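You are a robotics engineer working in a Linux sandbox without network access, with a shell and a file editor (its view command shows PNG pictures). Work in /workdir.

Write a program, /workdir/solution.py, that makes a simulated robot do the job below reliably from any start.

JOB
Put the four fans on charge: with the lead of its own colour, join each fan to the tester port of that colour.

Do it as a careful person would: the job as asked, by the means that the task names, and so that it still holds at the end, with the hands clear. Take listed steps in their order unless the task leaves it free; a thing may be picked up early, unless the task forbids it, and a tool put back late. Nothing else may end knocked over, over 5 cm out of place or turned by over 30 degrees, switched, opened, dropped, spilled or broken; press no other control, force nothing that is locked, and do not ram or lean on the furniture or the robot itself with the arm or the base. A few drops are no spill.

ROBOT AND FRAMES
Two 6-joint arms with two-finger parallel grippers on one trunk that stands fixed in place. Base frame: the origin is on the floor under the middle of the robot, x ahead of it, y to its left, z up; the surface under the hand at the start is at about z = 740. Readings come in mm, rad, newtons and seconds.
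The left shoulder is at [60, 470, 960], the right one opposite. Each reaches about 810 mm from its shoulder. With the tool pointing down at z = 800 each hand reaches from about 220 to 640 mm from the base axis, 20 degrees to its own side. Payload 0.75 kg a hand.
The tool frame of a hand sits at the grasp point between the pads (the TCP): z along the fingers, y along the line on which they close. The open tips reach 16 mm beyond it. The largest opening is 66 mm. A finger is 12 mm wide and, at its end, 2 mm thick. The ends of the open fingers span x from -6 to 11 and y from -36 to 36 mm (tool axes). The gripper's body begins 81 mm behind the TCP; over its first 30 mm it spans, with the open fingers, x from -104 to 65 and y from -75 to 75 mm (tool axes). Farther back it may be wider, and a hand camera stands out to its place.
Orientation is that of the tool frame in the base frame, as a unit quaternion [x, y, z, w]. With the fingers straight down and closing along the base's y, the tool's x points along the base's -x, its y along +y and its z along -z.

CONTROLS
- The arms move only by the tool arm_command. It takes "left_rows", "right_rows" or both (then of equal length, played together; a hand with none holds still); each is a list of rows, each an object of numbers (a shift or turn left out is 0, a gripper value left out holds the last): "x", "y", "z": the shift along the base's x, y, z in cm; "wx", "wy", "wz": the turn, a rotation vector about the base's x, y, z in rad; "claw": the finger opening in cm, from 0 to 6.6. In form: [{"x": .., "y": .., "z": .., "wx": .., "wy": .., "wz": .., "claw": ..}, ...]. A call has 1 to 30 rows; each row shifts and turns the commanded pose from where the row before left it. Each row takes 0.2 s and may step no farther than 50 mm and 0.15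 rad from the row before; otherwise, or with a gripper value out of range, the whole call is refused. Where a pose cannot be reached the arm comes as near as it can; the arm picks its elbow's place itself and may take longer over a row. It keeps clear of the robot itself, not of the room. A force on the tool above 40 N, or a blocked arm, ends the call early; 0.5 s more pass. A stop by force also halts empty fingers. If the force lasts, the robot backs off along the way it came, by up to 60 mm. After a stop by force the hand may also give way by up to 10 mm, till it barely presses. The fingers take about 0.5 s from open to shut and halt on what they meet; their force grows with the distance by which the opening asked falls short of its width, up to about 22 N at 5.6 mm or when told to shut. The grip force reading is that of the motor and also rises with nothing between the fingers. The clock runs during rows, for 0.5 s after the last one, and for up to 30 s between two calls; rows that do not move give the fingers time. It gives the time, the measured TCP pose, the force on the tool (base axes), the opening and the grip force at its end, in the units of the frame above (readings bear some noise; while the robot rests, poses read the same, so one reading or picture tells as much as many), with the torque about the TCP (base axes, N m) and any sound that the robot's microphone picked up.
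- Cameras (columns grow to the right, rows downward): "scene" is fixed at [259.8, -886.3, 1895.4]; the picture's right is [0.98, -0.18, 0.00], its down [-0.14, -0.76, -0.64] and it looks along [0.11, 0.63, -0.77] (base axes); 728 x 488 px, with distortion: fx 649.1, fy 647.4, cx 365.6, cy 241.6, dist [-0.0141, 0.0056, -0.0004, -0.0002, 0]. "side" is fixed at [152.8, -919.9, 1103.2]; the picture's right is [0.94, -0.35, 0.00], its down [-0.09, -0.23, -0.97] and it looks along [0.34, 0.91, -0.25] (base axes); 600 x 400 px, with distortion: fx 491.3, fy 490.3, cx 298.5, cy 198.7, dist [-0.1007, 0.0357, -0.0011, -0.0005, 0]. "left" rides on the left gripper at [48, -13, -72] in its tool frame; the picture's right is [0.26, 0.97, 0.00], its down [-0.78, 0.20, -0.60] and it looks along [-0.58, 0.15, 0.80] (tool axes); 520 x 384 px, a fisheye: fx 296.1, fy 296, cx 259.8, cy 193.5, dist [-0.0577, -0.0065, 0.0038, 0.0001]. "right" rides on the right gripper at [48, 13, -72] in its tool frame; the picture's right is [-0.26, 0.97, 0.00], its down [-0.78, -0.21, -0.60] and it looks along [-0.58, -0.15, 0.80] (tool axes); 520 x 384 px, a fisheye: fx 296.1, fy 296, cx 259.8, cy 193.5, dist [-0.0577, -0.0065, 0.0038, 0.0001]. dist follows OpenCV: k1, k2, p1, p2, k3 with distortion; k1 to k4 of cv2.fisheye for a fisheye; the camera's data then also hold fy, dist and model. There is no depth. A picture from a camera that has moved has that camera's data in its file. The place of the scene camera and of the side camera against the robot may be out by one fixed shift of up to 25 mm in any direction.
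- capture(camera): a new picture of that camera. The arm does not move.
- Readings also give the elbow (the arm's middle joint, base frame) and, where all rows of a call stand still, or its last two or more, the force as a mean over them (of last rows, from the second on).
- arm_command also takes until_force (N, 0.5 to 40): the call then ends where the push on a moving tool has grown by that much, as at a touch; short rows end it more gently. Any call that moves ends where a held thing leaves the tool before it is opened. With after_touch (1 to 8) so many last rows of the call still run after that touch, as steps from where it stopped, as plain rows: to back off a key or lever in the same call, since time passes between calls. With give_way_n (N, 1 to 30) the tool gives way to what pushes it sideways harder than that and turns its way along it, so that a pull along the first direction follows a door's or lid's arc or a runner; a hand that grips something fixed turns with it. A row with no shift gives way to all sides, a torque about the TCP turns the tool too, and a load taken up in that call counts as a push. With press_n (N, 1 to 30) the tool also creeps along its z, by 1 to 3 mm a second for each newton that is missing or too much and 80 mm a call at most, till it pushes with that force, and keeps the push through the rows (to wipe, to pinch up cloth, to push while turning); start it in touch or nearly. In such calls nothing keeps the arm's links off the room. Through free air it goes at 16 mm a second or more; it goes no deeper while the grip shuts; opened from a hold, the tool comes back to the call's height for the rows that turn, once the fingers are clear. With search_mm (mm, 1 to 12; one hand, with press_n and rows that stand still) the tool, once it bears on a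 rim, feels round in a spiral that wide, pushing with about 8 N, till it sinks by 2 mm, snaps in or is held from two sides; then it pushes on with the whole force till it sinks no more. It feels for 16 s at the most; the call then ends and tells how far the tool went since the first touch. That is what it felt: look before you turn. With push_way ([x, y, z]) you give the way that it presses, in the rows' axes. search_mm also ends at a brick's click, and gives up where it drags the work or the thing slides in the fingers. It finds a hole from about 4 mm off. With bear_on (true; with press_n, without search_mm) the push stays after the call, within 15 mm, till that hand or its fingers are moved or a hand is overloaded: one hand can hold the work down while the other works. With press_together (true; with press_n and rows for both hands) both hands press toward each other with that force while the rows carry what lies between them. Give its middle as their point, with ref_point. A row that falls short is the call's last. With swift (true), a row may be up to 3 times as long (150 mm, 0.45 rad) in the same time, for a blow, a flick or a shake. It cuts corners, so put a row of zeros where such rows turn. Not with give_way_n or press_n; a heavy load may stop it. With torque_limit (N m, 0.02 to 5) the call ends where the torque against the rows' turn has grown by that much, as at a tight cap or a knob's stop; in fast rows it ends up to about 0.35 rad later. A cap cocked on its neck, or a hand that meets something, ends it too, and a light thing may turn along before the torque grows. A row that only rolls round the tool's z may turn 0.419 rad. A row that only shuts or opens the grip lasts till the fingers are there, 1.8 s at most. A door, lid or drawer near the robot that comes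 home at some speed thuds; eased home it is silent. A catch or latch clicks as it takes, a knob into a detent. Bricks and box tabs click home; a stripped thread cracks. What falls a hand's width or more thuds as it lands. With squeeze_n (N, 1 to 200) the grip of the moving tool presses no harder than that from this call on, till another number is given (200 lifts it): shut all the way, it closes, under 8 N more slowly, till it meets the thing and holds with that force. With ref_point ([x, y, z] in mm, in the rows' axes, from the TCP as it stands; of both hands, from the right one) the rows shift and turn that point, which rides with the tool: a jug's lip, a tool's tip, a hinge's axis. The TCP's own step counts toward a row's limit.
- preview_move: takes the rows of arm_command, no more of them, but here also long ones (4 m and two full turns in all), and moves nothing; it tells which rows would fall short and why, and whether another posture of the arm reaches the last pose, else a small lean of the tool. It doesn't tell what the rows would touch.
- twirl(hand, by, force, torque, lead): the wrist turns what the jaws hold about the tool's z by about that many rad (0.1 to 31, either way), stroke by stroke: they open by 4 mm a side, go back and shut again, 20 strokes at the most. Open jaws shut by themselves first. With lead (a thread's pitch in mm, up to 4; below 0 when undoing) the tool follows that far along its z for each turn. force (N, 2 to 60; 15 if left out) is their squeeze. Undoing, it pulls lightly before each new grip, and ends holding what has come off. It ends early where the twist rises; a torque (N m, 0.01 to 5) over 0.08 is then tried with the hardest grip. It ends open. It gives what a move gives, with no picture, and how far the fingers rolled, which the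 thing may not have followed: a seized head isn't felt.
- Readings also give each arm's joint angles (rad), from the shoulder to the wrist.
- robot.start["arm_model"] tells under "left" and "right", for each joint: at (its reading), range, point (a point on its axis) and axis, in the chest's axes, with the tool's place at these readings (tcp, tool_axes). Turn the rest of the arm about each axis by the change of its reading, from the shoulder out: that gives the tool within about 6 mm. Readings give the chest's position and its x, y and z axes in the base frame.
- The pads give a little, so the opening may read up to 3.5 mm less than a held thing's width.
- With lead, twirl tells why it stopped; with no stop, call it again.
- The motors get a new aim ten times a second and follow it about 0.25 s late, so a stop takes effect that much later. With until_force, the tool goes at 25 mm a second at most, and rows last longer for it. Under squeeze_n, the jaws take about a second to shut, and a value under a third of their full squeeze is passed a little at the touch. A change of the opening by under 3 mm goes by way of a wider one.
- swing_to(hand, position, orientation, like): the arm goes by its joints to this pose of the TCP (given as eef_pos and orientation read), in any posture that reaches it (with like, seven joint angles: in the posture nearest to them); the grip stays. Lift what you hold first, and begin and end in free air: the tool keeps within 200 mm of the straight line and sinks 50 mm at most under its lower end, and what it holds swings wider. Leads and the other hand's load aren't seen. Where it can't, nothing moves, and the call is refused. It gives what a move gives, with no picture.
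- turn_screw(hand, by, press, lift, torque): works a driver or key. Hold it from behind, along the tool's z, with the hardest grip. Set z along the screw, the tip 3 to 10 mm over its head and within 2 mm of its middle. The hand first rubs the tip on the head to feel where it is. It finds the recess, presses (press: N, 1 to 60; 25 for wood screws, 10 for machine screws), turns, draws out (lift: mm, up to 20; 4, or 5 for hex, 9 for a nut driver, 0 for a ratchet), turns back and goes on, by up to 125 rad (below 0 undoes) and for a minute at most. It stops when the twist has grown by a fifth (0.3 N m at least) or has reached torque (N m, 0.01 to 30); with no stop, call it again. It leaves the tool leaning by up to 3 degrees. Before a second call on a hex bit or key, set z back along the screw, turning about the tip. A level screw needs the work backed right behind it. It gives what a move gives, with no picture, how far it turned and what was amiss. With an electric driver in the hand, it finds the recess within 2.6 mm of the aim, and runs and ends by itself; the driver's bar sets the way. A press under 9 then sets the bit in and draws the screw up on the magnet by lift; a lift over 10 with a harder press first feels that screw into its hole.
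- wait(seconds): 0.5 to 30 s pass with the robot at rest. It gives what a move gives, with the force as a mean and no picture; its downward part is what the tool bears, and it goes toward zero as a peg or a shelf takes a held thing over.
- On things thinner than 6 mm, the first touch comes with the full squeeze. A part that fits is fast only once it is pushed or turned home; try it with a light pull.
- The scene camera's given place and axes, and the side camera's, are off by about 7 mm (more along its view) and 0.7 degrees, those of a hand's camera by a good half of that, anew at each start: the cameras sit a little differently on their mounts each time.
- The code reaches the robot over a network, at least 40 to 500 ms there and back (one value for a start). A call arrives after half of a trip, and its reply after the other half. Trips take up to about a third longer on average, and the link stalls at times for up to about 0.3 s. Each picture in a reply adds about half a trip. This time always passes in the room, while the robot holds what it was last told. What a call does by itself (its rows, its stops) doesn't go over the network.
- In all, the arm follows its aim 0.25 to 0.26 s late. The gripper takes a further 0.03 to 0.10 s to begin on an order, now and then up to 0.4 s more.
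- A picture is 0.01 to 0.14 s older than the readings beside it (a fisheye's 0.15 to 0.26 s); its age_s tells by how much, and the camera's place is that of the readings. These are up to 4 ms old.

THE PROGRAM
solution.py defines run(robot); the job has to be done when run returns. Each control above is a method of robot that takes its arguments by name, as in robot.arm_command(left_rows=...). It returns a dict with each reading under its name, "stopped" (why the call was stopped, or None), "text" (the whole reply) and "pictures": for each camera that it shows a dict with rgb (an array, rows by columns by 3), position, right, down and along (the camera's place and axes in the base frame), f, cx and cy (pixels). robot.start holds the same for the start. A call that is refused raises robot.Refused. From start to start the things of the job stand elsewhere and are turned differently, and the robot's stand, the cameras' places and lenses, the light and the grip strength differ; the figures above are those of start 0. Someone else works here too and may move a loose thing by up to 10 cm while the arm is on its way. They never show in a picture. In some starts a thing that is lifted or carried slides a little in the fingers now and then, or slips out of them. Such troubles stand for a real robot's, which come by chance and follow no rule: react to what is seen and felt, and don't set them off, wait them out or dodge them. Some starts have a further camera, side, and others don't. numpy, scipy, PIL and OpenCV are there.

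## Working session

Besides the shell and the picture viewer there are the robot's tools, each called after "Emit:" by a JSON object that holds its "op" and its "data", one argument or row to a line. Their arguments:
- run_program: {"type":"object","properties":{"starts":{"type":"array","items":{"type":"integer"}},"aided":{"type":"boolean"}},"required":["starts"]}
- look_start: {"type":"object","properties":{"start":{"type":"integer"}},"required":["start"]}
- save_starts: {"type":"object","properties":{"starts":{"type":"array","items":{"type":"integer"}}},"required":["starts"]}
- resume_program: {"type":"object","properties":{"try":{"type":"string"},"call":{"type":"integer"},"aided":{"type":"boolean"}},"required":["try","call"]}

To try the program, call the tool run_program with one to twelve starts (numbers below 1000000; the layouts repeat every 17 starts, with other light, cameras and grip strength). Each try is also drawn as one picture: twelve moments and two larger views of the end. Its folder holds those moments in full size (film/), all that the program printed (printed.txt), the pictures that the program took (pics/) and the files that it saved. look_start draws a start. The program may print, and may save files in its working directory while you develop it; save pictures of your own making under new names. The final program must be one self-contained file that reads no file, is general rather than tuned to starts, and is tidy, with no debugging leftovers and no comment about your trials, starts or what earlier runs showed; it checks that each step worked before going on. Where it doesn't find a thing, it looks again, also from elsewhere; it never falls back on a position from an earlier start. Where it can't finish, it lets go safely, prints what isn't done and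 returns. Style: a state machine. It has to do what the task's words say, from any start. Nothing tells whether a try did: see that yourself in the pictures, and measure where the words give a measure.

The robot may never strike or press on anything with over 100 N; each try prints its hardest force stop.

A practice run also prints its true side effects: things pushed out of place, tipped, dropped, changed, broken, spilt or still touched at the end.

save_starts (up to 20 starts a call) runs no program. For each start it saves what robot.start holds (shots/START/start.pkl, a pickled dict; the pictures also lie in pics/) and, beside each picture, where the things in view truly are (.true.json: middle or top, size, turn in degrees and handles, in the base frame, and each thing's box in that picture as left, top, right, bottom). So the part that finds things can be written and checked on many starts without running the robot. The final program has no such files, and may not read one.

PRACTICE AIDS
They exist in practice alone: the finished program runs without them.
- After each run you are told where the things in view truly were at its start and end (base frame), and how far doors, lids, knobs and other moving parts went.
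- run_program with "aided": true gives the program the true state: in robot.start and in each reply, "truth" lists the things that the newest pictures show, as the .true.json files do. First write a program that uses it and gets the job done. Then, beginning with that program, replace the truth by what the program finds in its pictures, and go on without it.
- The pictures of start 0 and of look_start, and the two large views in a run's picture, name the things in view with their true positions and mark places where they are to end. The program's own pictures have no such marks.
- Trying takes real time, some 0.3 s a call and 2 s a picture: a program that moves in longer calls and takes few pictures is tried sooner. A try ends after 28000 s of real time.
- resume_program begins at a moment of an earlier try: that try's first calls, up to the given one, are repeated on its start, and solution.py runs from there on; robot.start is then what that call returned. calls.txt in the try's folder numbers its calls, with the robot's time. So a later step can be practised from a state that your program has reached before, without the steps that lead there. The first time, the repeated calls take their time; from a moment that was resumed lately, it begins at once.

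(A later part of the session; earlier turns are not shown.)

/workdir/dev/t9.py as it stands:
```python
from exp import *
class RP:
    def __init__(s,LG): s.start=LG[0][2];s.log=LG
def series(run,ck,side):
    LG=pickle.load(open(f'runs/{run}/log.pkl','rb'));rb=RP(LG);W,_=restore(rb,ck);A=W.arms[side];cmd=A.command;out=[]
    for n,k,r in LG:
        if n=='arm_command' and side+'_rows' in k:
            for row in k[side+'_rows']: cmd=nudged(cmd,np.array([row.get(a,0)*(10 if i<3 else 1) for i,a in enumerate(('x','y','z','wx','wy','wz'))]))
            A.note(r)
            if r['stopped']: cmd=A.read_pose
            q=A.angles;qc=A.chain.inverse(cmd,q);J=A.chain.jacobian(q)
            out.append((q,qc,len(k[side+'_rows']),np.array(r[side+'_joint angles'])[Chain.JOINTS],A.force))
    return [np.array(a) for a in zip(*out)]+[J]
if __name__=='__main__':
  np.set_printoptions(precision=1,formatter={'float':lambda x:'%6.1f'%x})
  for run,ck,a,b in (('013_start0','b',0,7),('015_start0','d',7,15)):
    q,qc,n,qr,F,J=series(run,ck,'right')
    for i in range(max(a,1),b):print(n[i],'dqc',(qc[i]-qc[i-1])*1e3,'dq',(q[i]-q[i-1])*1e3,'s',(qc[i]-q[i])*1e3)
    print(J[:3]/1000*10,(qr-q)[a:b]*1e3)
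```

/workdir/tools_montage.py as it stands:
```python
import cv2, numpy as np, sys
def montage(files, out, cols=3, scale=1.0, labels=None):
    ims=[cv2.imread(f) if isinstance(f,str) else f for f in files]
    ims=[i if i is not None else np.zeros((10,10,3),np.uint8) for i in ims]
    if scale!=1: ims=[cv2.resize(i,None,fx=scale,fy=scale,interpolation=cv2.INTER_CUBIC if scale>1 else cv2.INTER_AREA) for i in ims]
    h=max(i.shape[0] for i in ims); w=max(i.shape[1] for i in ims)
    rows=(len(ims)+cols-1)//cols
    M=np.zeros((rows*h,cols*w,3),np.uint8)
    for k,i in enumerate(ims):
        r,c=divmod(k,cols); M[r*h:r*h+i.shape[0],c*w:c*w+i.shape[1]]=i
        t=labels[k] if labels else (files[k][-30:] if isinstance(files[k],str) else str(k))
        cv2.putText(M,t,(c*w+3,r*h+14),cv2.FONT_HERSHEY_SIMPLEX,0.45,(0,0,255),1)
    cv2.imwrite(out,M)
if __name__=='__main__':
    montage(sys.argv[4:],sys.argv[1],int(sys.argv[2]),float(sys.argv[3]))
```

```bash
cd /workdir; cat src/c_models.py src/d_arm.py
```

```text
# ---------------------------------------------------------------- models of the things

def finger_edges(opening):
    edges = Edges()
    for side in (1, -1):
        front, back, heel, outer, root = np.array([
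            (8.45, 0.08, 16.0), (-1.25, -0.12, 15.6), (-11.7, 2.71, -14.0), (8.45, 1.58, 16.0), (14.55, 14.13, -14.0),
        ]) * (1, side, 1) + side * opening / 2 * Y
        edges.line(0.9 * front + 0.1 * back, 0.1 * front + 0.9 * back, Z - side * Y, DARK, 6)
        edges.line(0.9 * back + 0.1 * heel, heel, -X - side * Y, DARK, 12)
        edges.line(0.9 * outer + 0.1 * root, 0.2 * outer + 0.8 * root, X + side * Y + Z, DARK, 12)
    return edges.done()


def finger_solids(opening):
    tip = [(8.45, 0, 16), (8.45, 1.5, 16), (-1.25, -0.2, 15.6), (-1.25, 1.5, 15.6)]
    middle = [(14.6, 2.7, -14), (14.6, 14.1, -14), (-11.7, 2.6, -14), (-11.7, 14.1, -14)]
    knuckle = [(18, 4.5, -32), (18, 27, -32), (-18, 4.3, -32), (-18, 27, -32)]
    root = [(20, 5, -40), (20, 42, -40), (20, 5, -65), (20, 42, -65), (-28, 6, -60), (-28, 42, -60)]
    return [np.array(part) * (1, side, 1) + side * opening / 2 * Y
            for side in (1, -1) for part in (tip + middle, middle + knuckle, knuckle + root)]


def ring(middle, radius, count=16):
    angles = np.arange(count) * 2 * np.pi / count
    return middle + radius * (np.cos(angles)[:, None] * Y + np.sin(angles)[:, None] * Z)


def bench_solids():
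    """The tester, in short pieces since the lens bends long edges, the holders and the fans."""
    cuts = np.linspace(-TESTER_HALF, TESTER_HALF, 13)
    solids = [box_corners((0, TESTER_DEPTH), ys, (0, TESTER_TOP)) for ys in zip(cuts, cuts[1:])]
    for y in FAN_YS:
        solids.append(box_corners(HOLDER_XS, (y - HOLDER_HALF - 2, y + HOLDER_HALF + 2), (TESTER_TOP, HOLDER_TOP)))
        solids.append(box_corners(HANDLE_XS, (y - HANDLE_HALF, y + HANDLE_HALF), (HOLDER_TOP, HEAD_Z)))
        solids.append(np.vstack([ring(np.array([x, y, HEAD_Z]), HEAD_RADIUS + 1) for x in HEAD_XS]))
    return solids


def bench_edges(eye, port_colours, fan_colours):
    """The edges of the tester and of the fans that show from this place."""
    edges = Edges()
    if eye[0] < -20:
        for y, colour in zip(PORT_YS, port_colours):
            middle = np.array([0, y, np.mean(PLATE_ZS)])
            edges.rectangle(middle, PLATE_HALF, np.ptp(PLATE_ZS) / 2, CHROMA[colour], (8, 6), 4, group="plate")
            if np.linalg.norm(middle - eye) < 190:
                edges.rectangle(np.array([0, y, PORT_Z]), *PORT_RIM, CHROMA[colour], (4, 2), 1.5, -1, "port " + colour)
    if eye[2] > TESTER_TOP + 40:
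        for x, outward in zip(LABEL_XS, (-X, X)):
            edges.line((x, -80, TESTER_TOP), (x, 80, TESTER_TOP), outward, LIGHT, 14, group="label")
    for y, colour in zip(FAN_YS, fan_colours):
        if colour is None:
            continue
        wood, paint = CHROMA["yellow"], CHROMA[colour]
        if eye[2] > TESTER_TOP + 15:
            edges.line((HOLDER_XS[0], y - 25, TESTER_TOP), (HOLDER_XS[0], y + 25, TESTER_TOP), -Z, wood, 7, group="holder")
        for side in (1, -1):
            aside = side * (eye[1] - y)
            if abs(aside - HOLDER_HALF) > 3:
                foot = np.array([HOLDER_XS[int(aside > HOLDER_HALF)], y + side * HOLDER_HALF, TESTER_TOP])
                edges.line(foot + 3 * Z, foot + 33 * Z, side * Y, wood, 5, group="holder")
            half = HANDLE_HALF - HANDLE_ROUND
            x = HANDLE_XS[1] - HANDLE_ROUND if aside > half else HANDLE_XS[0] + HANDLE_ROUND
            edges.line((x, y + side * half, 102), (x, y + side * half, 145), side * Y, paint, 6, HANDLE_ROUND, "handle")
        socket = np.array([HANDLE_XS[0], y, SOCKET_Z])
        if np.linalg.norm(socket - eye) < 190:
            edges.rectangle(socket, *SOCKET_HOLE, LIGHT, (4, 1), 1.0, -1, "socket " + colour)
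        middle = np.array([HEAD_XS[0], y, HEAD_Z])
        for point in ring(middle, HEAD_RADIUS, 20):
            outward = unit(point - middle)
            if (point - eye) @ outward > 0:
                along = 0.1 * np.cross(X, outward)
                edges.line(point - along, point + along, outward, paint, 1, group="head")
    return edges.done()


def plug_edges(shape, colour, eye, count=7):
    """The outline of a plug's body from this place in the plug's frame, but for where the sleeve covers it."""
    edges, axes = Edges(), np.eye(3)
    half = np.array(shape[:3]) / 2 - PLUG_ROUND
    facing = half + GLANCING * np.linalg.norm(eye)
    for run in range(3):
        a, b = (run + 1) % 3, (run + 2) % 3
        for sign_a, sign_b in ((1, 1), (1, -1), (-1, 1), (-1, -1)):
            if (sign_a * eye[a] > facing[a]) != (sign_b * eye[b] > facing[b]):
                outward = sign_a * axes[a] + sign_b * axes[b]
                end = 0.92 * half[run] * axes[run]
                edges.line(half * outward - end, half * outward + end, outward, CHROMA[colour],
                           max(2, round(count * half[run] / 8)), PLUG_ROUND, "xyz"[run])
    return edges.done()


def plug_body(shape):
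    half = np.array(shape[:3]) / 2 - 0.3
    return box_corners(*zip(-half, half))


def plug_sleeve(shape, length=SLEEVE_LENGTH):
    back = -shape.length / 2
    return np.vstack([ring(back * X, 3.2, 8), ring((back - length) * X, 2.2, 8)])


def plug_shell(shape):
    front = shape.length / 2
    return box_corners((front, front + shape.shell), (2 - shape.width / 2, shape.width / 2 - 2), (-2, 2))


def box_points(xs, ys, zs, pitch=11.0):
    """Points all over the surface of a box."""
    grid = np.stack(np.meshgrid(*[np.linspace(a, b, int(np.ceil((b - a) / pitch)) + 1) for a, b in (xs, ys, zs)]), -1)
    inner = np.zeros(grid.shape[:3], bool)
    inner[1:-1, 1:-1, 1:-1] = True
    return grid[~inner]


HAND_BODY = np.vstack([
    box_points((-22, 24), (-75, 75), (-112, -80)),                                            # rail
    box_points((-32, 28), (-28, 28), (-215, -112)),                                           # motors
    box_points((24, 66), (-24, 24), (-92, -62)),                                              # camera
    box_points((-75, -32), (-21, 21), (-138, -118)),                                          # bracket
    carry(frame(turn(0.436 * Y), (-84, 0, -105)), box_points((-22, 22), (-21, 21), (-28, 0))),  # housing
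])


def finger_points(opening):
    points = []
    for solid in finger_solids(opening):
        half = len(solid) // 2
        points += [share * solid[:half] + (1 - share) * solid[-half:] for share in np.linspace(0, 1, 5)]
    return np.vstack(points)


def seated_pose(kind, y):
    """Where a plug sits in the port or in the fan at this place."""
    face = (0, y, PORT_Z) if kind == "wide" else (HANDLE_XS[0], y, SOCKET_Z)
    return frame(place=face - PLUGS[kind].length / 2 * X)


def distance_to_bench(points):
    """How far each point lies outside the tester, the holders and the fans."""
    def outside(*gaps):
        gaps = np.stack(np.broadcast_arrays(*gaps), -1)
        return np.linalg.norm(np.maximum(gaps, 0), axis=-1) + np.minimum(gaps.max(-1), 0)

    def beyond(values, span):
        return np.maximum(span[0] - values, values - span[1])

    x, y, z = np.moveaxis(points, -1, 0)
    aside = np.abs(y[..., None] - np.array(FAN_YS)).min(-1)
    radius = np.hypot(aside, z - HEAD_Z)
    return np.min([outside(beyond(x, (0, TESTER_DEPTH)), np.abs(y) - TESTER_HALF, z - TESTER_TOP),
                   outside(beyond(x, HOLDER_XS), aside - HOLDER_HALF, z - HOLDER_TOP),
                   outside(beyond(x, HANDLE_XS), aside - HANDLE_HALF, z - HEAD_Z),
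                   outside(beyond(x, HEAD_XS), radius - HEAD_RADIUS),
                   outside(beyond(x, KNOB_XS), radius - KNOB_RADIUS)], 0)


# ---------------------------------------------------------------- the arms

class Chain:
    """Forward and inverse kinematics of one arm, in the base frame."""

    JOINTS = [0, 1, 3, 4, 5, 6]
    MASSES = np.array([0.8, 0.79, 0.32, 0.41, 0.115, 0.85])

    def __init__(self, start, side):
        model = start["arm_model"][side]
        chest = frame(np.array(start["chest axes"]).T, start["chest position"])
        self.rest = np.array(model["at"])[self.JOINTS]
        self.limits = np.array(model["range"])[self.JOINTS]
        self.points = carry(chest, np.array(model["point"])[self.JOINTS])
        self.axes = unit(np.array(model["axis"])[self.JOINTS] @ chest[:3, :3].T)
        u, _, v = np.linalg.svd(np.array(model["tool_axes"]).T)
        self.tool = chest @ frame(u @ v, model["tcp"])

    def forward(self, angles):
        """The tool's pose, and a point on each joint's axis and its direction."""
        pose, points, axes = np.eye(4), [], []
        for point, axis, angle in zip(self.points, self.axes, angles - self.rest):
            points.append(carry(pose, point))
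            axes.append(pose[:3, :3] @ axis)
            rotation = turn(axis * angle)
            pose = pose @ frame(rotation, point - rotation @ point)
        return pose @ self.tool, np.array(points), np.array(axes)

    def pose(self, angles):
        return self.forward(angles)[0]

    def jacobian(self, angles):
        pose, points, axes = self.forward(angles)
        return np.vstack([np.cross(axes, pose[:3, 3] - points).T, axes.T])

    def weight_torques(self, angles):
        pose, points, axes = self.forward(angles)
        middles = np.vstack([0.45 * points[:5] + 0.55 * points[1:], carry(pose, (-20, 0, -90))])
        moments = [(self.MASSES[i:, None] * (middles[i:] - points[i])).sum(0) for i in range(6)]
        return (np.cross(moments, -0.00981 * Z) * axes).sum(1)

    def inverse(self, goal, angles):
        scale = np.array([1, 1, 1, 200, 200, 200])
        for _ in range(30):
            miss = step_to(goal, self.pose(angles)) * scale
            if np.abs(miss).max() < 0.02:
                break
            jacobian = self.jacobian(angles) * scale[:, None]
            change = np.linalg.solve(jacobian.T @ jacobian + 20 * np.eye(6), jacobian.T @ miss)
            angles = angles + change / max(1, np.abs(change).max() / 0.3)
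        return angles


class Calibration:
    """A Kalman filter on what lies between an arm's readings and its true pose in the bench frame."""

    SPREAD = np.r_[0.012, 0.015, 0.015, 0.04, 0.04, 0.04,      # joint offsets
                   0.002, 0.003, 0.015, 0.015,                 # sag of four joints under weight
                   1.5, 1.5, 1.5, 0.004, 0.004, 0.004,         # place of the tool on the wrist
                   25, 25, 3, 0.004, 0.004, 0.03]              # place of the bench
    SLOP = np.diag(np.square([0.4, 0.4, 0.4, 0.0018, 0.0018, 0.0018]))

    def __init__(self, chain):
        self.chain = chain
        self.reset(np.array([0, 0, TABLE_Z]))

    def reset(self, bench_place):
        self.bench = frame(place=-np.asarray(bench_place, float))
        self.state = np.zeros(len(self.SPREAD))
        self.covariance = np.diag(self.SPREAD ** 2)

    def true_pose(self, angles, read_pose, state=None):
        state = self.state if state is None else state
        bent = angles + state[:6] + np.r_[0, state[6:10], 0] * self.chain.weight_torques(angles)
        pose = self.chain.pose(bent) @ inverse(self.chain.pose(angles)) @ read_pose
        return nudged(np.eye(4), state[16:]) @ self.bench @ pose @ nudged(np.eye(4), state[10:16])

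    def angles_for(self, goal, angles):
        """The joint readings at which the tool truly has this pose."""
        for _ in range(4):
            read = self.chain.pose(angles)
            angles = self.chain.inverse(read @ inverse(self.true_pose(angles, read)) @ goal, angles)
        return angles

    def predict(self, angles, read_pose, mount):
        """A camera's true pose and how it depends on the state."""
        pose = self.true_pose(angles, read_pose) @ mount
        columns = [step_to(self.true_pose(angles, read_pose, self.state + probe) @ mount, pose) / probe.sum()
                   for probe in np.diag(0.01 * self.SPREAD)]
        return pose, np.array(columns).T

    def update(self, jacobian, information, pull):
        blur = np.linalg.inv(np.eye(6) + information @ self.SLOP)
        self.covariance = np.linalg.inv(np.linalg.inv(self.covariance) + jacobian.T @ blur @ information @ jacobian)
        self.state = self.state + self.covariance @ jacobian.T @ blur @ pull


class Arm:
    """Moves one arm to true poses in the bench frame, making up for its soft and sticky joints."""

    FRICTION = np.array([0.002, 0.020, 0.006, 0.002, 0.004, 0.005])
    DROOP = np.array([0.0, -0.002, -0.015, 0.01, 0.005, 0.0])
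    STIFFNESS = np.array([135.0, 265.0, 250.0, 85.0, 200.0, 60.0])

    def __init__(self, robot, side):
        self.robot, self.side = robot, side
        self.sign = 1 if side == "left" else -1
        self.chain = Chain(robot.start, side)
        self.calibration = Calibration(self.chain)
        self.note(robot.start)
        self.command = self.read_pose
        self.droop = self.DROOP.copy()
        self.usual_lag = np.zeros(3)
        self.slop = np.eye(4)
        picture = robot.start["pictures"].get(side) or robot.capture(camera=side)["pictures"][side]
        self.white = white_of(picture["rgb"])
        self.read_mount = inverse(self.read_pose) @ View(picture, self.white).read_pose
        self.mount = self.read_mount

    def note(self, reply):
        side = self.side
        self.reply = reply
        self.read_pose = frame(Rotation.from_quat(reply[side + "_orientation"]).as_matrix(), reply[side + "_eef_pos"])
        self.angles = self.chain.inverse(self.read_pose, np.array(reply[side + "_joint angles"])[Chain.JOINTS])
        self.opening = reply[side + "_width"]
        self.force = np.array(reply[side + "_ft_force"])

    @property
    def pose(self):
        return self.calibration.true_pose(self.angles, self.read_pose) @ self.slop

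    @property
    def tip(self):
        return carry(self.pose, TIP)

    @property
    def aim(self):
        return self.chain.inverse(self.command, self.angles)

    @property
    def lag(self):
        return self.command[:3, 3] - self.read_pose[:3, 3]

    def angles_for(self, goal, seed=None):
        return self.calibration.angles_for(goal @ inverse(self.slop), self.angles if seed is None else seed)

    def jacobian(self, point):
        """How a point of the tool and the tool's axes follow the joints."""
        jacobian = self.chain.jacobian(self.angles)
        jacobian[:3] += np.cross(jacobian[3:].T, self.read_pose[:3, :3] @ point).T
        return np.kron(np.eye(2), (self.pose @ inverse(self.read_pose))[:3, :3]) @ jacobian

    def rows_by(self, step, stride):
        """Rows that nudge the command by a step, in whole tenths of a mm, no farther than the stride at a time."""
        count = int(max(1, np.ceil(np.linalg.norm(step[:3]) / stride), np.ceil(np.linalg.norm(step[3:]) / 0.13)))
        shifts = np.diff(np.round(np.linspace(np.zeros(3), step[:3], count + 1), 1), axis=0)
        self.command = nudged(self.command, np.r_[shifts.sum(0), step[3:]])
        return [dict(zip(("x", "y", "z", "wx", "wy", "wz"), map(float, np.r_[shift / 10, step[3:] / count])))
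                for shift in shifts]

    def rows_to(self, aim, stride):
        return self.rows_by(step_to(self.chain.pose(aim), self.command), stride)

    def rows_along(self, shift, stride):
        return self.rows_by(np.r_[(self.read_pose @ inverse(self.pose))[:3, :3] @ shift, 0, 0, 0], stride)

    def play(self, rows, opening=None, rest=0):
        """Run the rows; tells whether the arm went all the way."""
        rows = rows + [{"x": 0.0} for _ in range(rest)]
        if opening is not None:
            rows[0]["claw"] = float(opening) / 10
        for first in range(0, len(rows), 30):
            self.note(self.robot.arm_command(**{self.side + "_rows": rows[first:first + 30]}))
            if self.reply["stopped"]:
                self.command = self.read_pose
                return False
        return True

    def move(self, *goals, opening=None, stride=40.0, rest=0):
        """Go through the goals in straight lines."""
        rows, angles, pose = [], self.angles, self.pose
        for goal in goals:
            step = step_to(goal, pose)
            parts = int(max(1, np.ceil(np.linalg.norm(step[:3]) / 120), np.ceil(np.linalg.norm(step[3:]) / 0.5)))
            for share in np.arange(1, parts + 1) / parts:
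                before, angles = angles, self.angles_for(nudged(pose, share * step), angles)
            lag = self.FRICTION * np.clip((angles - before) / 0.004, -1, 1)
            rows += self.rows_to(angles + self.droop + lag, stride)
            pose = goal
        done = self.play(rows, opening, rest)
        if done:
            self.learn_droop(angles, 0.6 * (np.abs(lag) >= self.FRICTION))
        return done

    def learn_droop(self, wanted, gain):
        miss = wanted - self.angles
        if abs(wanted[4]) > 0.25 and np.abs(miss).max() < 0.06:
            self.droop += gain * miss

    def run_up(self, goal, offset):
        """Come to the goal slowly from an offset, so that each joint has taken up its friction on the way."""
        end = self.angles_for(goal)
        start = self.angles_for(shifted(goal, offset), end)
        lag = self.droop + self.FRICTION * np.clip((end - start) / 0.006, -1, 1)
        ramp = step_to(self.chain.pose(end), self.chain.pose(start)) * (1, 1, 1, 0, 0, 0)
        rows = self.rows_by(step_to(nudged(self.chain.pose(end + lag), -ramp), self.command), 30) + [{"x": 0.0}]
        done = self.play(rows + self.rows_by(ramp, 3))
        if done:
            self.learn_droop(end, 1.0)
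        self.usual_lag = self.lag
        return done

    def creep(self, point, place, stride=3.0):
        """Carry on from a run-up till a point of the tool is at a place. A turn would make the wrist jump."""
        done = self.play(self.rows_along(place - carry(self.pose, point) + self.usual_lag - self.lag, stride))
        self.usual_lag = 0.55 * self.usual_lag + 0.45 * self.lag
        return done

    def push(self, point, shift, force):
        """Shift a point of the tool, and strain the joints so that it pushes with so much more force."""
        jacobian = self.jacobian(point)
        change = np.linalg.solve(jacobian, np.r_[shift, 0, 0, 0]) + jacobian[:3].T @ force / 1000 / self.STIFFNESS
        return self.play(self.rows_to(self.aim + change, 1.5))

    def relax(self):
        """Take the strain out of the joints, so that the hand stays put when it lets go."""
        self.play(self.rows_to(self.angles + self.droop, 4))

    def grip(self, opening, rest=2):
        self.play([], opening, rest)

    def look(self):
        view = View(self.robot.capture(camera=self.side)["pictures"][self.side], self.white)
        view.read_tool = view.read_pose @ inverse(self.read_mount)
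        view.pose = self.calibration.true_pose(self.angles, view.read_tool) @ self.slop @ self.mount
        view.usable &= 1 - view.hull_mask(finger_solids(self.opening), self.mount, margin=3)
        return view
```

```bash
cd /workdir; cat src/e_find.py src/f_skills.py
```

```text
# ---------------------------------------------------------------- finding things

def spread(*deviations):
    return np.diag(np.square(deviations))


def find_mount(shots, mount):
    """The camera's true pose on the hand, from pictures of the fingers at known openings."""
    grid = np.stack(np.meshgrid(*[np.arange(-13, 13.1)] * 3), -1).reshape(-1, 3)
    score = 0
    for view, opening in shots:
        edges = finger_edges(opening)
        normals = edges.outline(view, mount)[1]
        pixels = view.project(edges.point - grid[:, None], mount)
        light = np.log(cv2.GaussianBlur(view.image.mean(2), (0, 0), 1) + 0.05)
        score = score + (sample(light, pixels + 3 * normals) - sample(light, pixels - 3 * normals)).sum(1)
    mount, covariance = shifted(mount, grid[score.argmax()]), spread(3, 3, 3, 0.005, 0.005, 0.005)
    shares = []
    for view, opening in shots:
        fit = fit_edges(view, finger_edges(opening), lambda step: nudged(mount, step), covariance,
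                        (5, 3, 2, 2), np.ones_like(view.usable))
        mount = nudged(mount, fit.step)
        covariance = np.linalg.inv(np.linalg.inv(covariance) + 0.5 * fit.information)
        shares.append(fit.matched.mean())
    return mount if np.mean(shares) > 0.6 else None


def find_plates(view):
    """The middle pixel of each port's plate that shows whole: a coloured rectangle on black."""
    plates = {}
    for colour in HUES:
        for contour in cv2.findContours(view.colour_mask(colour), cv2.RETR_EXTERNAL, cv2.CHAIN_APPROX_NONE)[0]:
            if len(contour) < 40 or not sample(view.usable, contour[:, 0], smooth=False).all():
                continue
            middle = view.on_plane(contour[:, 0].mean(0), 2, PORT_Z)
            outline = view.on_plane(contour[:, 0], 0, middle[0])
            width, height = np.ptp(outline[:, 1:], axis=0)
            fill = cv2.contourArea(outline[:, 1:].astype(np.float32)) / max(width * height, 1)
            around = sample(view.hsv, view.project(middle + 1.3 * (outline - middle)))[:, 2]
            if 26 < width < 54 and 20 < height < 48 and fill > 0.7 and np.percentile(around, 70) < 0.5:
                plates[colour] = view.project(0.5 * (outline.min(0) + outline.max(0)))
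    return plates


def read_fan_colour(view, y):
    """The colour of the fan at this place, or None if it does not show clearly."""
    face = view.hull_mask([box_corners(HANDLE_XS[:1], (y - 10, y + 10), (115, HEAD_Z + 10))])
    counts = {colour: int((view.colour_mask(colour, 0.17) & face & view.usable).sum()) for colour in HUES}
    first, second = sorted(counts, key=counts.get, reverse=True)[:2]
    return first if counts[first] > 0.3 * face.sum() + 40 + 3 * counts[second] else None


Plug = namedtuple("Plug", "colour kind pose score")


def lying(place, yaw, shape):
    return frame(turn(yaw * Z), (place[0], place[1], shape.height / 2))


def table_grid(middle, half, pitch):
    steps = np.arange(-half, half + 0.01, pitch)
    return np.stack(np.meshgrid(middle[0] + steps, middle[1] + steps, [4.5]), -1)[:, :, 0]


def plug_seeds(view, mask):
    """Places on the table where the colour lies too broad to be cable."""
    eye = view.pose[:3, 3]
    points = table_grid(eye + 0.5 * eye[2] * view.pose[:3, 2], 1.8 * eye[2], 1.0)
    flat = sample(mask, view.project(points), smooth=False)
    flat &= np.linalg.norm(points - eye, axis=-1) < 2.4 * eye[2]
    depth = cv2.GaussianBlur(cv2.distanceTransform(flat, cv2.DIST_L2, 5), (0, 0), 1.2)
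    seeds = []
    while depth.max() > 4.2 and len(seeds) < 8:
        row, column = np.unravel_index(depth.argmax(), depth.shape)
        seeds.append(points[row, column])
        cv2.circle(depth, (int(column), int(row)), 11, 0, -1)
    return seeds


def rough_plug_poses(view, evidence, seed):
    """The places and headings near a seed at which a plug's outline suits the colour best."""
    shape = PLUGS["narrow"]._replace(width=14.5)
    patch = sample(evidence, view.project(table_grid(seed, 46, 1.0)))
    slant = (seed - view.pose[:3, 3])[:2] / view.pose[2, 3]
    results = []
    for yaw in np.radians(np.arange(0, 360, 10)):
        parts = []
        for solid in (plug_body(shape), plug_sleeve(shape)):
            points = solid @ turn(yaw * Z).T
            corners = np.round((points[:, :2] + points[:, 2:] * slant + 36) * 16).astype(np.int32)
            parts.append(cv2.fillConvexPoly(np.zeros((73, 73), np.uint8), cv2.convexHull(corners), 1, shift=4))
        body, sleeve = parts
        template = np.where(body, 1, np.where(sleeve, 2, np.where(grown(body, 4) > grown(sleeve, 2), -0.7, 0)))
        scores = cv2.matchTemplate(patch, template.astype(np.float32), cv2.TM_CCORR)
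        row, column = np.unravel_index(scores.argmax(), scores.shape)
        results.append((scores.max(), seed[:2] + (column - 10, row - 10), yaw))
    first = max(results, key=lambda result: result[0])
    second = max((r for r in results if abs(wrap(r[2] - first[2])) > 0.6), key=lambda result: result[0])
    return [first[1:], second[1:]]


def fit_plug(view, colour, kind, pose, covariance, reaches, camera=None):
    """Fit a plug's outline, starting from a pose. The score tells how well it suits the picture."""
    shape, camera = PLUGS[kind], view.pose if camera is None else camera
    step = np.zeros(6)
    for stage in (reaches, (2, 2)):
        local = inverse(nudged(pose, step)) @ camera
        edges = plug_edges(shape, colour, local[:3, 3])
        usable = view.usable & (1 - view.hull_mask([plug_sleeve(shape)], local, margin=2))
        fit = fit_edges(view, edges, lambda s: inverse(nudged(pose, s)) @ camera, covariance, stage, usable, step)
        step = fit.step
    local = inverse(nudged(pose, step)) @ camera
    mask = view.colour_mask(colour)
    body, sleeve = (view.hull_mask([solid], local) for solid in (plug_body(shape), plug_sleeve(shape)))
    filled = [((part & mask & view.usable).sum() + 1) / ((part & view.usable).sum() + 2)
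              for part in (body, sleeve > grown(body, 1))]
    outline = fit.matched.sum() / max(fit.seen.sum(), 0.6 * len(fit.seen))
    return Plug(colour, kind, nudged(pose, step), outline * filled[0] ** 2 * min(1, 0.25 + filled[1]))


def find_plugs(view, colour):
    """The plugs of this colour that lie on the table in this picture, the clearest first."""
    open_table = view.usable & (1 - view.hull_mask(bench_solids(), margin=2))
    mask = view.colour_mask(colour) & open_table
    evidence = (2.0 * mask - open_table).astype(np.float32)
    covariance = spread(3, 3, 1.2, 0.02, 0.02, 0.12)
    found = []
    for seed in plug_seeds(view, mask):
        if any(plug.score > 0.8 and np.linalg.norm(carry(inverse(plug.pose), seed) / (20, 9, 99)) < 1 for plug in found):
            continue
        scale = view.focal[0] / np.linalg.norm(seed - view.pose[:3, 3])
        found += [fit_plug(view, colour, kind, lying(place, yaw, shape), covariance, (2 + 1.5 * scale, 2 + 0.5 * scale))
                  for place, yaw in rough_plug_poses(view, evidence, seed) for kind, shape in PLUGS.items()]
    plugs = []
    for plug in sorted(found, key=lambda plug: -plug.score):
        if plug.score > 0.4 and all(np.linalg.norm(step_to(plug.pose, other.pose)[:3]) > 12 for other in plugs):
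            plugs.append(plug)
    return plugs
# ---------------------------------------------------------------- the steps of the job

LEAN = np.radians(32)


class Worker:
    """What is known about the bench, and the steps that an arm can take on it."""

    def __init__(self, robot):
        self.robot = robot
        self.arms = {side: Arm(robot, side) for side in ("left", "right")}
        self.bench_place = None
        self.port_colours, self.fan_colours = None, [None] * len(FAN_YS)

    def park(self, arm, opening=None):
        home = arm.calibration.bench @ hand_pose((320, arm.sign * 400, 1000))
        arm.slop = np.eye(4)
        arm.move(home, opening=opening)

    def measure_mount(self, arm):
        shots = []
        for opening in (30, 66):
            arm.grip(opening)
            shots.append((arm.look(), arm.opening))
        mount = find_mount(shots, arm.read_mount)
        if mount is not None:
            arm.mount = mount
        return mount is not None

    def find_bench(self, arm):
        """Sweep the camera along the table until all the ports have shown, and take a first bearing."""
        arm.calibration.reset(TABLE_Z * Z)
        arm.slop = np.eye(4)
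        middle = 50 if self.bench_place is None else self.bench_place[1]
        places = {}
        for aside in (20, -70, 120, -160, 220, 20):
            arm.move(hand_pose((295, middle + arm.sign * aside, 160), 0, np.radians(34)), rest=1)
            view = arm.look()
            plates = find_plates(view)
            places.update({colour: view.on_plane(pixel, 2, PORT_Z) for colour, pixel in plates.items()})
            if len(places) == len(PORT_YS):
                self.port_colours = sorted(places, key=lambda colour: -places[colour][1])
                self.bench_place = np.mean(list(places.values()), 0) * (1, 1, 0) + TABLE_Z * Z
            if self.port_colours and len(plates) >= 2 and self.take_bearing(arm, view, plates):
                return True
        return False

    def take_bearing(self, arm, view, plates):
        points = np.array([(0, PORT_YS[self.port_colours.index(colour)], PORT_Z) for colour in plates])
        pixels = np.array(list(plates.values()))
        calibration = arm.calibration
        calibration.reset(self.bench_place)
        pose, jacobian = calibration.predict(arm.angles, view.read_tool, arm.mount)
        root = np.linalg.cholesky(jacobian @ calibration.covariance @ jacobian.T)
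        result = least_squares(lambda u: np.r_[(view.project(points, nudged(pose, root @ u)) - pixels).ravel(), u],
                               np.zeros(6))
        view.pose = nudged(pose, root @ result.x)
        if result.cost < 40:
            self.read_fans(view)
            if self.track(arm, view, (12, 8, 4, 2, 2), root @ result.x):
                return True
        calibration.reset(TABLE_Z * Z)
        return False

    def read_fans(self, view):
        self.fan_colours = [colour or read_fan_colour(view, y) for colour, y in zip(self.fan_colours, FAN_YS)]

    def track(self, arm, view, reaches=(5, 3, 2, 2), start=None):
        """Find the camera's true pose from the edges of the bench, and learn from it."""
        calibration = arm.calibration
        pose, jacobian = calibration.predict(arm.angles, view.read_tool, arm.mount)
        covariance = jacobian @ calibration.covariance @ jacobian.T + calibration.SLOP
        edges = bench_edges(pose[:3, 3], self.port_colours, self.fan_colours)
        fit = fit_edges(view, edges, lambda step: nudged(pose, step), covariance, reaches, view.usable, start)
        view.edges, view.fit = edges, fit
        if fit.matched.sum() < max(30, 0.55 * fit.seen.sum()):
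            return False
        calibration.update(jacobian, fit.information, fit.pull)
        view.pose = nudged(pose, fit.step)
        arm.slop = inverse(calibration.true_pose(arm.angles, view.read_tool)) @ view.pose @ inverse(arm.mount)
        self.read_fans(view)
        return True
```

```bash
cd /workdir; cat dev/lib.py dev/exp.py; cat solution.py
```

```text
import glob,sys
sys.path.insert(0,'/workdir')
for _f in sorted(glob.glob('/workdir/src/*.py')):
    exec(compile(open(_f).read(),_f,'exec'))
np.set_printoptions(precision=2,suppress=True,linewidth=200)
import pickle
from tools_montage import montage
def bgr(view,sc=1): return cv2.resize(np.clip(view.image[...,::-1]*190,0,255).astype(np.uint8),None,fx=sc,fy=sc,interpolation=cv2.INTER_CUBIC)
def dots(im,px,sc,col,r=1):
    for u in px: cv2.circle(im,tuple(np.round((u+.5)*sc-.5).astype(int).tolist()),r,col,-1)
def overlay(view,edges,cam,fit,sc=2,im=None):
    im=bgr(view,sc) if im is None else im;px=edges.outline(view,cam)[0]
    dots(im,px[fit.matched],sc,(0,255,0));dots(im,px[fit.seen&~fit.matched],sc,(0,0,255));return im
class Rec:
    def __init__(s,robot): s.r=robot;s.start=robot.start;s.Refused=robot.Refused;s.log=[('start',{},robot.start)]
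    def __getattr__(s,n):
        def f(**k):
            r=getattr(s.r,n)(**k);s.log.append((n,k,r));return r
        return f
    def dump(s): pickle.dump(s.log,open('log.pkl','wb'))
def draw_plug(im,view,p,sc,cam=None):
    cam=view.pose if cam is None else cam
    loc=inverse(p.pose)@cam;sh=PLUGS[p.kind]
    dots(im,plug_edges(sh,p.colour,loc[:3,3]).outline(view,loc)[0],sc,(0,0,255))
    u=(view.project([[20,0,0],[40,0,0]],loc)*sc).astype(int);cv2.line(im,tuple(u[0].tolist()),tuple(u[1].tolist()),(0,255,255),1)
    cv2.putText(im,'%s%.2f'%(p.kind[0],p.score),tuple(u[1].tolist()),0,.45,(255,255,255))
import sys;sys.path.insert(0,'/workdir/dev')
from lib import *
import os,time
N=[0]
def save(im,tag):
    os.makedirs('dbg',exist_ok=True);N[0]+=1;cv2.imwrite('dbg/%03d_%s.png'%(N[0],tag),im)
def P(p):
    e=Rotation.from_matrix(p[:3,:3]).as_euler('ZYX',degrees=True);return '%s ypr%s'%(p[:3,3].round(1),e.round(1))
def scene(rb,cam='scene',tag=''):
    save(rb.capture(camera=cam)['pictures'][cam]['rgb'][...,::-1],cam+tag)
def checkpoint(W,name,**extra):
    rb=W.robot;W.robot=None
    for a in W.arms.values():a.robot=None
    pickle.dump((W.__dict__,{k:a.__dict__ for k,a in W.arms.items()},extra) and dict(w={k:v for k,v in W.__dict__.items() if k!='arms'},a={k:{n:(dict(v.__dict__,chain=None) if n=='calibration' else v) for n,v in a.__dict__.items() if n!='chain'} for k,a in W.arms.items()},ch={k:a.chain.__dict__ for k,a in W.arms.items()},x=extra),open('/workdir/dev/ck_%s.pkl'%name,'wb'))
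    W.robot=rb
    for a in W.arms.values():a.robot=rb
    print('CHECKPOINT',name,'calls',len(rb.log)-1,'clock',rb.log[-1][2].get('clock'))
def restore(rb,name,cls=None):
    d=pickle.load(open('/workdir/dev/ck_%s.pkl'%name,'rb'));cls=cls or Worker;W=cls.__new__(cls);W.__dict__.update(d['w']);W.robot=rb;W.arms={}
    for k,ad in d['a'].items():
        a=Arm.__new__(Arm);a.__dict__.update(ad);a.robot=rb;a.chain=Chain.__new__(Chain);a.chain.__dict__.update(d['ch'][k])
        c=Calibration.__new__(Calibration);c.__dict__.update(ad['calibration']);c.chain=a.chain;a.calibration=c;W.arms[k]=a
    return W,d['x']
def tracked(W,A,tag='trk',plugs=(),show=True,**k):
    v=A.look();p0=v.pose;ok=W.track(A,v,**k);st=step_to(v.pose,p0)
    print(tag,'track',ok,v.fit.matched.sum(),v.fit.seen.sum(),st[:3],np.degrees(st[3:]))
    v.im=overlay(v,v.edges,v.pose,v.fit,2);v.plugs=[]
    for c in plugs:
        for p in find_plugs(v,c): draw_plug(v.im,v,p,2);v.plugs.append(p);print('  ',p.colour,p.kind,P(p.pose),round(p.score,2))
    if show:save(v.im,tag)
    return v
def grasp(W,A,colour,kind,place,yaw,lean=LEAN,fwd=0.):
    sh=PLUGS[kind];pose=lying(place,yaw,sh);A.slop=np.eye(4)
    def tp(pose,z,back=0):return hand_pose(np.r_[pose[:2,3],z]+(fwd-back)*heading(yaw_of(pose)),yaw_of(pose),lean)
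    A.move(tp(pose,110,10),tp(pose,35,5),opening=34,rest=1)
    v=A.look();p=fit_plug(v,colour,kind,pose,spread(4,4,2,.02,.02,.1),(10,6,3));im=bgr(v,2);draw_plug(im,v,p,2);save(im,'hover');print('hover',P(p.pose),p.score)
    pose=p.pose;z0=pose[2,3]-sh.height/2
    A.move(tp(pose,10+z0));print(' at10',A.tip,A.force)
    g=tp(pose,z0-1);A.move(g);print(' down',A.tip,carry(g,TIP),A.force)
    v=A.look();p=fit_plug(v,colour,kind,pose,spread(2,2,2,.02,.02,.1),(6,3));im=bgr(v,2);draw_plug(im,v,p,2);save(im,'down');print('down',P(p.pose),p.score)
    A.grip(0,rest=3);print(' shut',A.opening,A.reply[A.side+'_finger_force'],A.tip,A.force)
    A.held=inverse(A.pose)@p.pose;A.what=(colour,kind)
    held(W,A,'shut')
    A.move(shifted(A.pose,(0,0,40)),rest=1);held(W,A,'lifted')
def held(W,A,tag,v=None):
    v=v or A.look();colour,kind=A.what;R=hand_pose((0,0,0),0,LEAN)
    p0=R@A.held;p0[2,3]=PLUGS[kind].height/2+.2
    p=fit_plug(v,colour,kind,p0,spread(2,1,.02,.02,.08,.03),(6,3),camera=R@A.mount)
    q=fit_plug(v,colour,kind,p.pose,spread(2,1,2,.02,.08,.03),(3,),camera=R@A.mount);print('   free',P(q.pose),round(q.score,2))
    im=getattr(v,'im',None);im=bgr(v,2) if im is None else im;draw_plug(im,v,p,2,R@A.mount);save(im,tag)
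    A.held=inverse(R)@p.pose;print(tag,'held',P(p.pose),round(p.score,2),'w',A.opening,'F',A.force);return v
def socket(W,colour,kind):
    return np.array([0,PORT_YS[W.port_colours.index(colour)],PORT_Z] if kind=='wide' else [HANDLE_XS[0],FAN_YS[W.fan_colours.index(colour)],SOCKET_Z])
def nose(A): return carry(A.held,(14+PLUGS[A.what[1]].shell,0,0))
def goal_at(W,A,off):
    sh=PLUGS[A.what[1]];return frame(place=socket(W,*A.what)+off-(14+sh.shell)*X)@inverse(A.held)
def err(W,A): return carry(A.pose,nose(A))-socket(W,*A.what)
def rep(W,A,tag): print(tag,'nose',err(W,A),P(A.pose@A.held).split('ypr')[1],'F',A.force,'w',A.opening,A.reply['stopped'])
def tr(rb,name):
    return [(x['centre'],x['yaw'],x['tilt']) for x in rb.log[-1][2].get('truth',[]) if x['name']==name]
def step(A,d):
    R=(A.read_pose@inverse(A.pose))[:3,:3];return A.play([shifted(A.command,R@np.array(d,float))])
def approach(W,A,off=np.zeros(3),first=True):
    g=lambda x:goal_at(W,A,np.array([x,0,0])+off)
    A.run_up(g(-24),-20*X);rep(W,A,'runup')
    A.creep(g(-13),nose(A),X);rep(W,A,'c13')
    held(W,A,'near',tracked(W,A,show=False));rep(W,A,'seen')
    A.creep(g(-6),nose(A),X);rep(W,A,'c6')
    A.creep(g(-2.5),nose(A),X);rep(W,A,'c2')
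def insert(W,A,n=9,off=np.zeros(3)):
    A.creep(goal_at(W,A,off+2.5*X),nose(A),X);rep(W,A,'enter')
    for i in range(n):
        A.push(nose(A),1.0*X,3*X);rep(W,A,'push %s'%A.reply.get('heard'))
        if A.reply.get('heard') or abs(A.force[0])>24:break
def release(W,A):
    A.relax();rep(W,A,'relax');A.grip(28);rep(W,A,'open')
    A.move(shifted(A.pose,(-12,0,25)),shifted(A.pose,(-40,0,70)),rest=1)
def fan_shift(W,A,v,colour):
    e=bench_edges(v.pose[:3,3],W.port_colours,[c if c==colour else None for c in W.fan_colours])
    e.items=[i for i in e.items if i[5].split()[0] in('handle','socket','head')];e.done()
    s=socket(W,colour,'narrow');F=frame(place=s);sh=PLUGS['narrow']
    us=v.usable&(1-v.hull_mask([plug_body(sh),plug_sleeve(sh,40)],inverse(A.held)@A.mount,margin=3))
    fit=fit_edges(v,e,lambda st:F@inverse(nudged(F,st))@v.pose,spread(1.5,1.5,.5,.02,.03,.03),(6,4,2,2),us)
    print('   fan',fit.step[:3],np.degrees(fit.step[3:]),fit.matched.sum(),fit.seen.sum());return fit.step[:3]
import sys;sys.path.insert(0,'/workdir/dev')
from exp import *
def run(robot):
  rb=Rec(robot)
  try:
    W,_=restore(rb,'a');A=W.arms['left'];B=W.arms['right'];A.note(robot.start);B.note(robot.start);out=[]
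    A.move(hand_pose((-100,200,170),np.radians(-90),np.radians(50)),rest=1)
    for yaw,op in((0,30),(-90,30),(90,30)):
        B.move(hand_pose((-100,30,70),np.radians(yaw),0),opening=op,rest=1);v=A.look();out.append((v,B.pose,B.opening))
    W.park(B)
    A.move(hand_pose((-60,330,200),np.radians(-90),np.radians(30)),hand_pose((100,300,180),np.radians(-90),np.radians(45)),rest=1);v=A.look();out.append((v,None,0))
    A.move(hand_pose((55,290,60),np.radians(-90),np.radians(10)),rest=1);v=A.look();out.append((v,None,0))
    pickle.dump([(v.__dict__,p,o) for v,p,o in out],open('out.pkl','wb'))
  finally: rb.dump()
```

```bash
cd /workdir; ls shots/1 shots/1/pics; cat shots/1/pics/000_scene.true.json | head -c 5000; cat tools_montage.py; cat dev/t11.py dev/t10.py
```

```text
shots/1:
pics
start.pkl

shots/1/pics:
000_left.json
000_left.png
000_left.true.json
000_right.json
000_right.png
000_right.true.json
000_scene.json
000_scene.png
000_scene.true.json
000_side.json
000_side.png
000_side.true.json
{"time_s": 0.0, "things": [{"name": "purple lead", "centre": [278.0, 438.0, 742.0], "corners": [[197.0, 426.0, 740.0], [375.0, 411.0, 744.0], [376.0, 459.0, 744.0], [203.0, 459.0, 741.0]], "top_z": 744.0, "box": [240, 411, 406, 491]}, {"name": "purple wide plug", "centre": [398.0, 459.0, 744.0], "size": [16.0, 9.0, 47.0], "yaw": -92.0, "tilt": 90, "foot_top_z": [740.0, 749.0], "box": [200, 419, 242, 441]}, {"name": "purple narrow plug", "centre": [395.0, 411.0, 744.0], "size": [13.0, 8.0, 44.0], "yaw": -92.0, "tilt": 90, "foot_top_z": [740.0, 748.0], "box": [234, 397, 271, 415]}, {"name": "green lead", "centre": [601.0, 107.0, 743.0], "corners": [[589.0, 214.0, 744.0], [592.0, 26.0, 742.0], [622.0, 26.0, 742.0], [592.0, 217.0, 744.0]], "top_z": 746.0}, {"name": "green wide plug",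 "centre": [608.0, 231.0, 744.0], "size": [16.0, 9.0, 47.0], "yaw": -47.0, "tilt": 90, "foot_top_z": [740.0, 749.0], "box": [188, 301, 201, 311]}, {"name": "green narrow plug", "centre": [632.0, 193.0, 744.0], "size": [13.0, 8.0, 44.0], "yaw": -52.0, "tilt": 90, "foot_top_z": [740.0, 748.0], "box": [194, 291, 200, 298]}, {"name": "yellow lead", "centre": [266.0, -92.0, 741.0], "corners": [[185.0, -79.0, 739.0], [351.0, -146.0, 744.0], [366.0, -100.0, 744.0], [205.0, -48.0, 740.0]], "top_z": 744.0, "box": [441, 256, 525, 290]}, {"name": "yellow wide plug", "centre": [387.0, -107.0, 744.0], "size": [16.0, 9.0, 47.0], "yaw": -109.0, "tilt": 90, "foot_top_z": [740.0, 749.0], "box": [419, 254, 442, 265]}, {"name": "yellow narrow plug", "centre": [370.0, -152.0, 744.0], "size": [13.0, 8.0, 44.0], "yaw": -109.0, "tilt": 90, "foot_top_z": [740.0, 748.0], "box": [437, 249, 459, 258]}, {"name": "blue lead", "centre": [455.0, -390.0, 742.0], "corners": [[376.0, -414.0, 742.0], [390.0, -438.0, 742.0], [553.0, -367.0, 744.0], [532.0, -324.0, 744.0]], "top_z": 744.0, "box": [402, 212, 487, 222]}, {"name": "blue wide plug", "centre": [551.0, -314.0, 744.0], "size": [16.0, 9.0, 47.0], "yaw": -63.0, "tilt": 90, "foot_top_z": [740.0, 749.0]}, {"name": "blue narrow plug", "centre": [571.0, -357.0, 744.0], "size": [13.0, 8.0, 44.0], "yaw": -63.0, "tilt": 90, "foot_top_z": [740.0, 748.0], "box": [381, 210, 402, 215]}, {"name": "hand fan", "centre": [555.0, 209.0, 898.0], "size": [96.0, 56.0, 206.0], "yaw": -90.0, "tilt": 0, "foot_top_z": [795.0, 1001.0], "box": [204, 126, 273, 258]}, {"name": "hand fan", "centre": [555.0, 103.0, 898.0], "size": [96.0, 56.0, 206.0], "yaw": -90.0, "tilt": 0, "foot_top_z": [795.0, 1002.0], "box": [259, 118, 313, 237]}, {"name": "hand fan", "centre": [555.0, -3.0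, 898.0], "size": [96.0, 56.0, 206.0], "yaw": -90.0, "tilt": 0, "foot_top_z": [795.0, 1002.0], "box": [299, 111, 345, 219]}, {"name": "hand fan", "centre": [555.0, -109.0, 898.0], "size": [96.0, 56.0, 206.0], "yaw": -90.0, "tilt": 0, "foot_top_z": [795.0, 1001.0], "box": [333, 105, 372, 205]}]}import cv2, numpy as np, sys
def montage(files, out, cols=3, scale=1.0, labels=None):
    ims=[cv2.imread(f) if isinstance(f,str) else f for f in files]
    ims=[i if i is not None else np.zeros((10,10,3),np.uint8) for i in ims]
    if scale!=1: ims=[cv2.resize(i,None,fx=scale,fy=scale,interpolation=cv2.INTER_CUBIC if scale>1 else cv2.INTER_AREA) for i in ims]
    h=max(i.shape[0] for i in ims); w=max(i.shape[1] for i in ims)
    rows=(len(ims)+cols-1)//cols
    M=np.zeros((rows*h,cols*w,3),np.uint8)
    for k,i in enumerate(ims):
        r,c=divmod(k,cols); M[r*h:r*h+i.shape[0],c*w:c*w+i.shape[1]]=i
        t=labels[k] if labels else (files[k][-30:] if isinstance(files[k],str) else str(k))
        cv2.putText(M,t,(c*w+3,r*h+14),cv2.FONT_HERSHEY_SIMPLEX,0.45,(0,0,255),1)
    cv2.imwrite(out,M)
if __name__=='__main__':
    montage(sys.argv[4:],sys.argv[1],int(sys.argv[2]),float(sys.argv[3]))
from exp import *
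ims=[]
for d,p,o in pickle.load(open('runs/021_start0/out.pkl','rb')):
    v=View.__new__(View);v.__dict__.update(d);im=cv2.resize((np.clip(v.image[...,::-1]*.8,0,1)**.6*255).astype(np.uint8),None,fx=2,fy=2,interpolation=cv2.INTER_CUBIC)
    if p is not None:
        dots(im,v.project(carry(p,np.vstack([HAND_BODY,finger_points(o)]))),2,(0,0,255),1)
    else:
        for x in HEAD_XS: dots(im,v.project(ring(np.array([x,159,HEAD_Z]),HEAD_RADIUS,40)),2,(0,0,255),1)
        dots(im,v.project(ring(np.array([KNOB_XS[1],159,HEAD_Z]),KNOB_RADIUS,20)),2,(0,0,255),1)
        dots(im,v.project(box_corners((0,120),(220,),(0,55))),2,(0,255,0),2)
        dots(im,v.project(box_corners((49,71),(220,241),(2,))),2,(255,0,0),2)
    ims.append(im[100:760,200:820])
montage(ims,'v/m.png',3,1)

for tip,yaw,lean in(((55,290,60),-90,10),((54,159,126.4),0,32),((-10,125,26),0,32)):
    p=hand_pose(tip,np.radians(yaw),np.radians(lean));print(distance_to_bench(carry(p,HAND_BODY)).min(),distance_to_bench(carry(p,finger_points(15))).min())
from t9 import *
np.set_printoptions(precision=1,formatter={'float':lambda x:'%5.1f'%x})
q,qc,n,qr,F,J=series('016_start0','e','right')
C=restore(RP([[0,0,0]]),'e')[0].arms['right'].chain
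k=np.array([1,1,1,1e3,1e3,1e3])
for i in list(range(5,29))+list(range(57,len(q))):print(i,'dcmd',step_to(C.pose(qc[i]),C.pose(qc[i-1]))*k,'dpose',step_to(C.pose(q[i]),C.pose(q[i-1]))*k,'dqr',((qr[i]-qr[i-1])*1e3).round().astype(int),'lagR',(step_to(C.pose(qc[i]),C.pose(q[i]))*k)[3:])
```

```bash
cd /workdir; python - <<'E'
import cv2,numpy as np
ims=[]
for s in range(17):
    im=cv2.imread(f'shots/{s}/pics/000_scene.png')
    im=im[90:400,150:600].copy()
    cv2.putText(im,str(s),(5,25),0,.9,(0,0,255),2);ims.append(im)
ims+= [np.zeros_like(ims[0])]*3
cv2.imwrite('v/m.png',np.vstack([np.hstack(ims[i*4:i*4+4]) for i in range(5)]))
E
```

```text
(no output)
```

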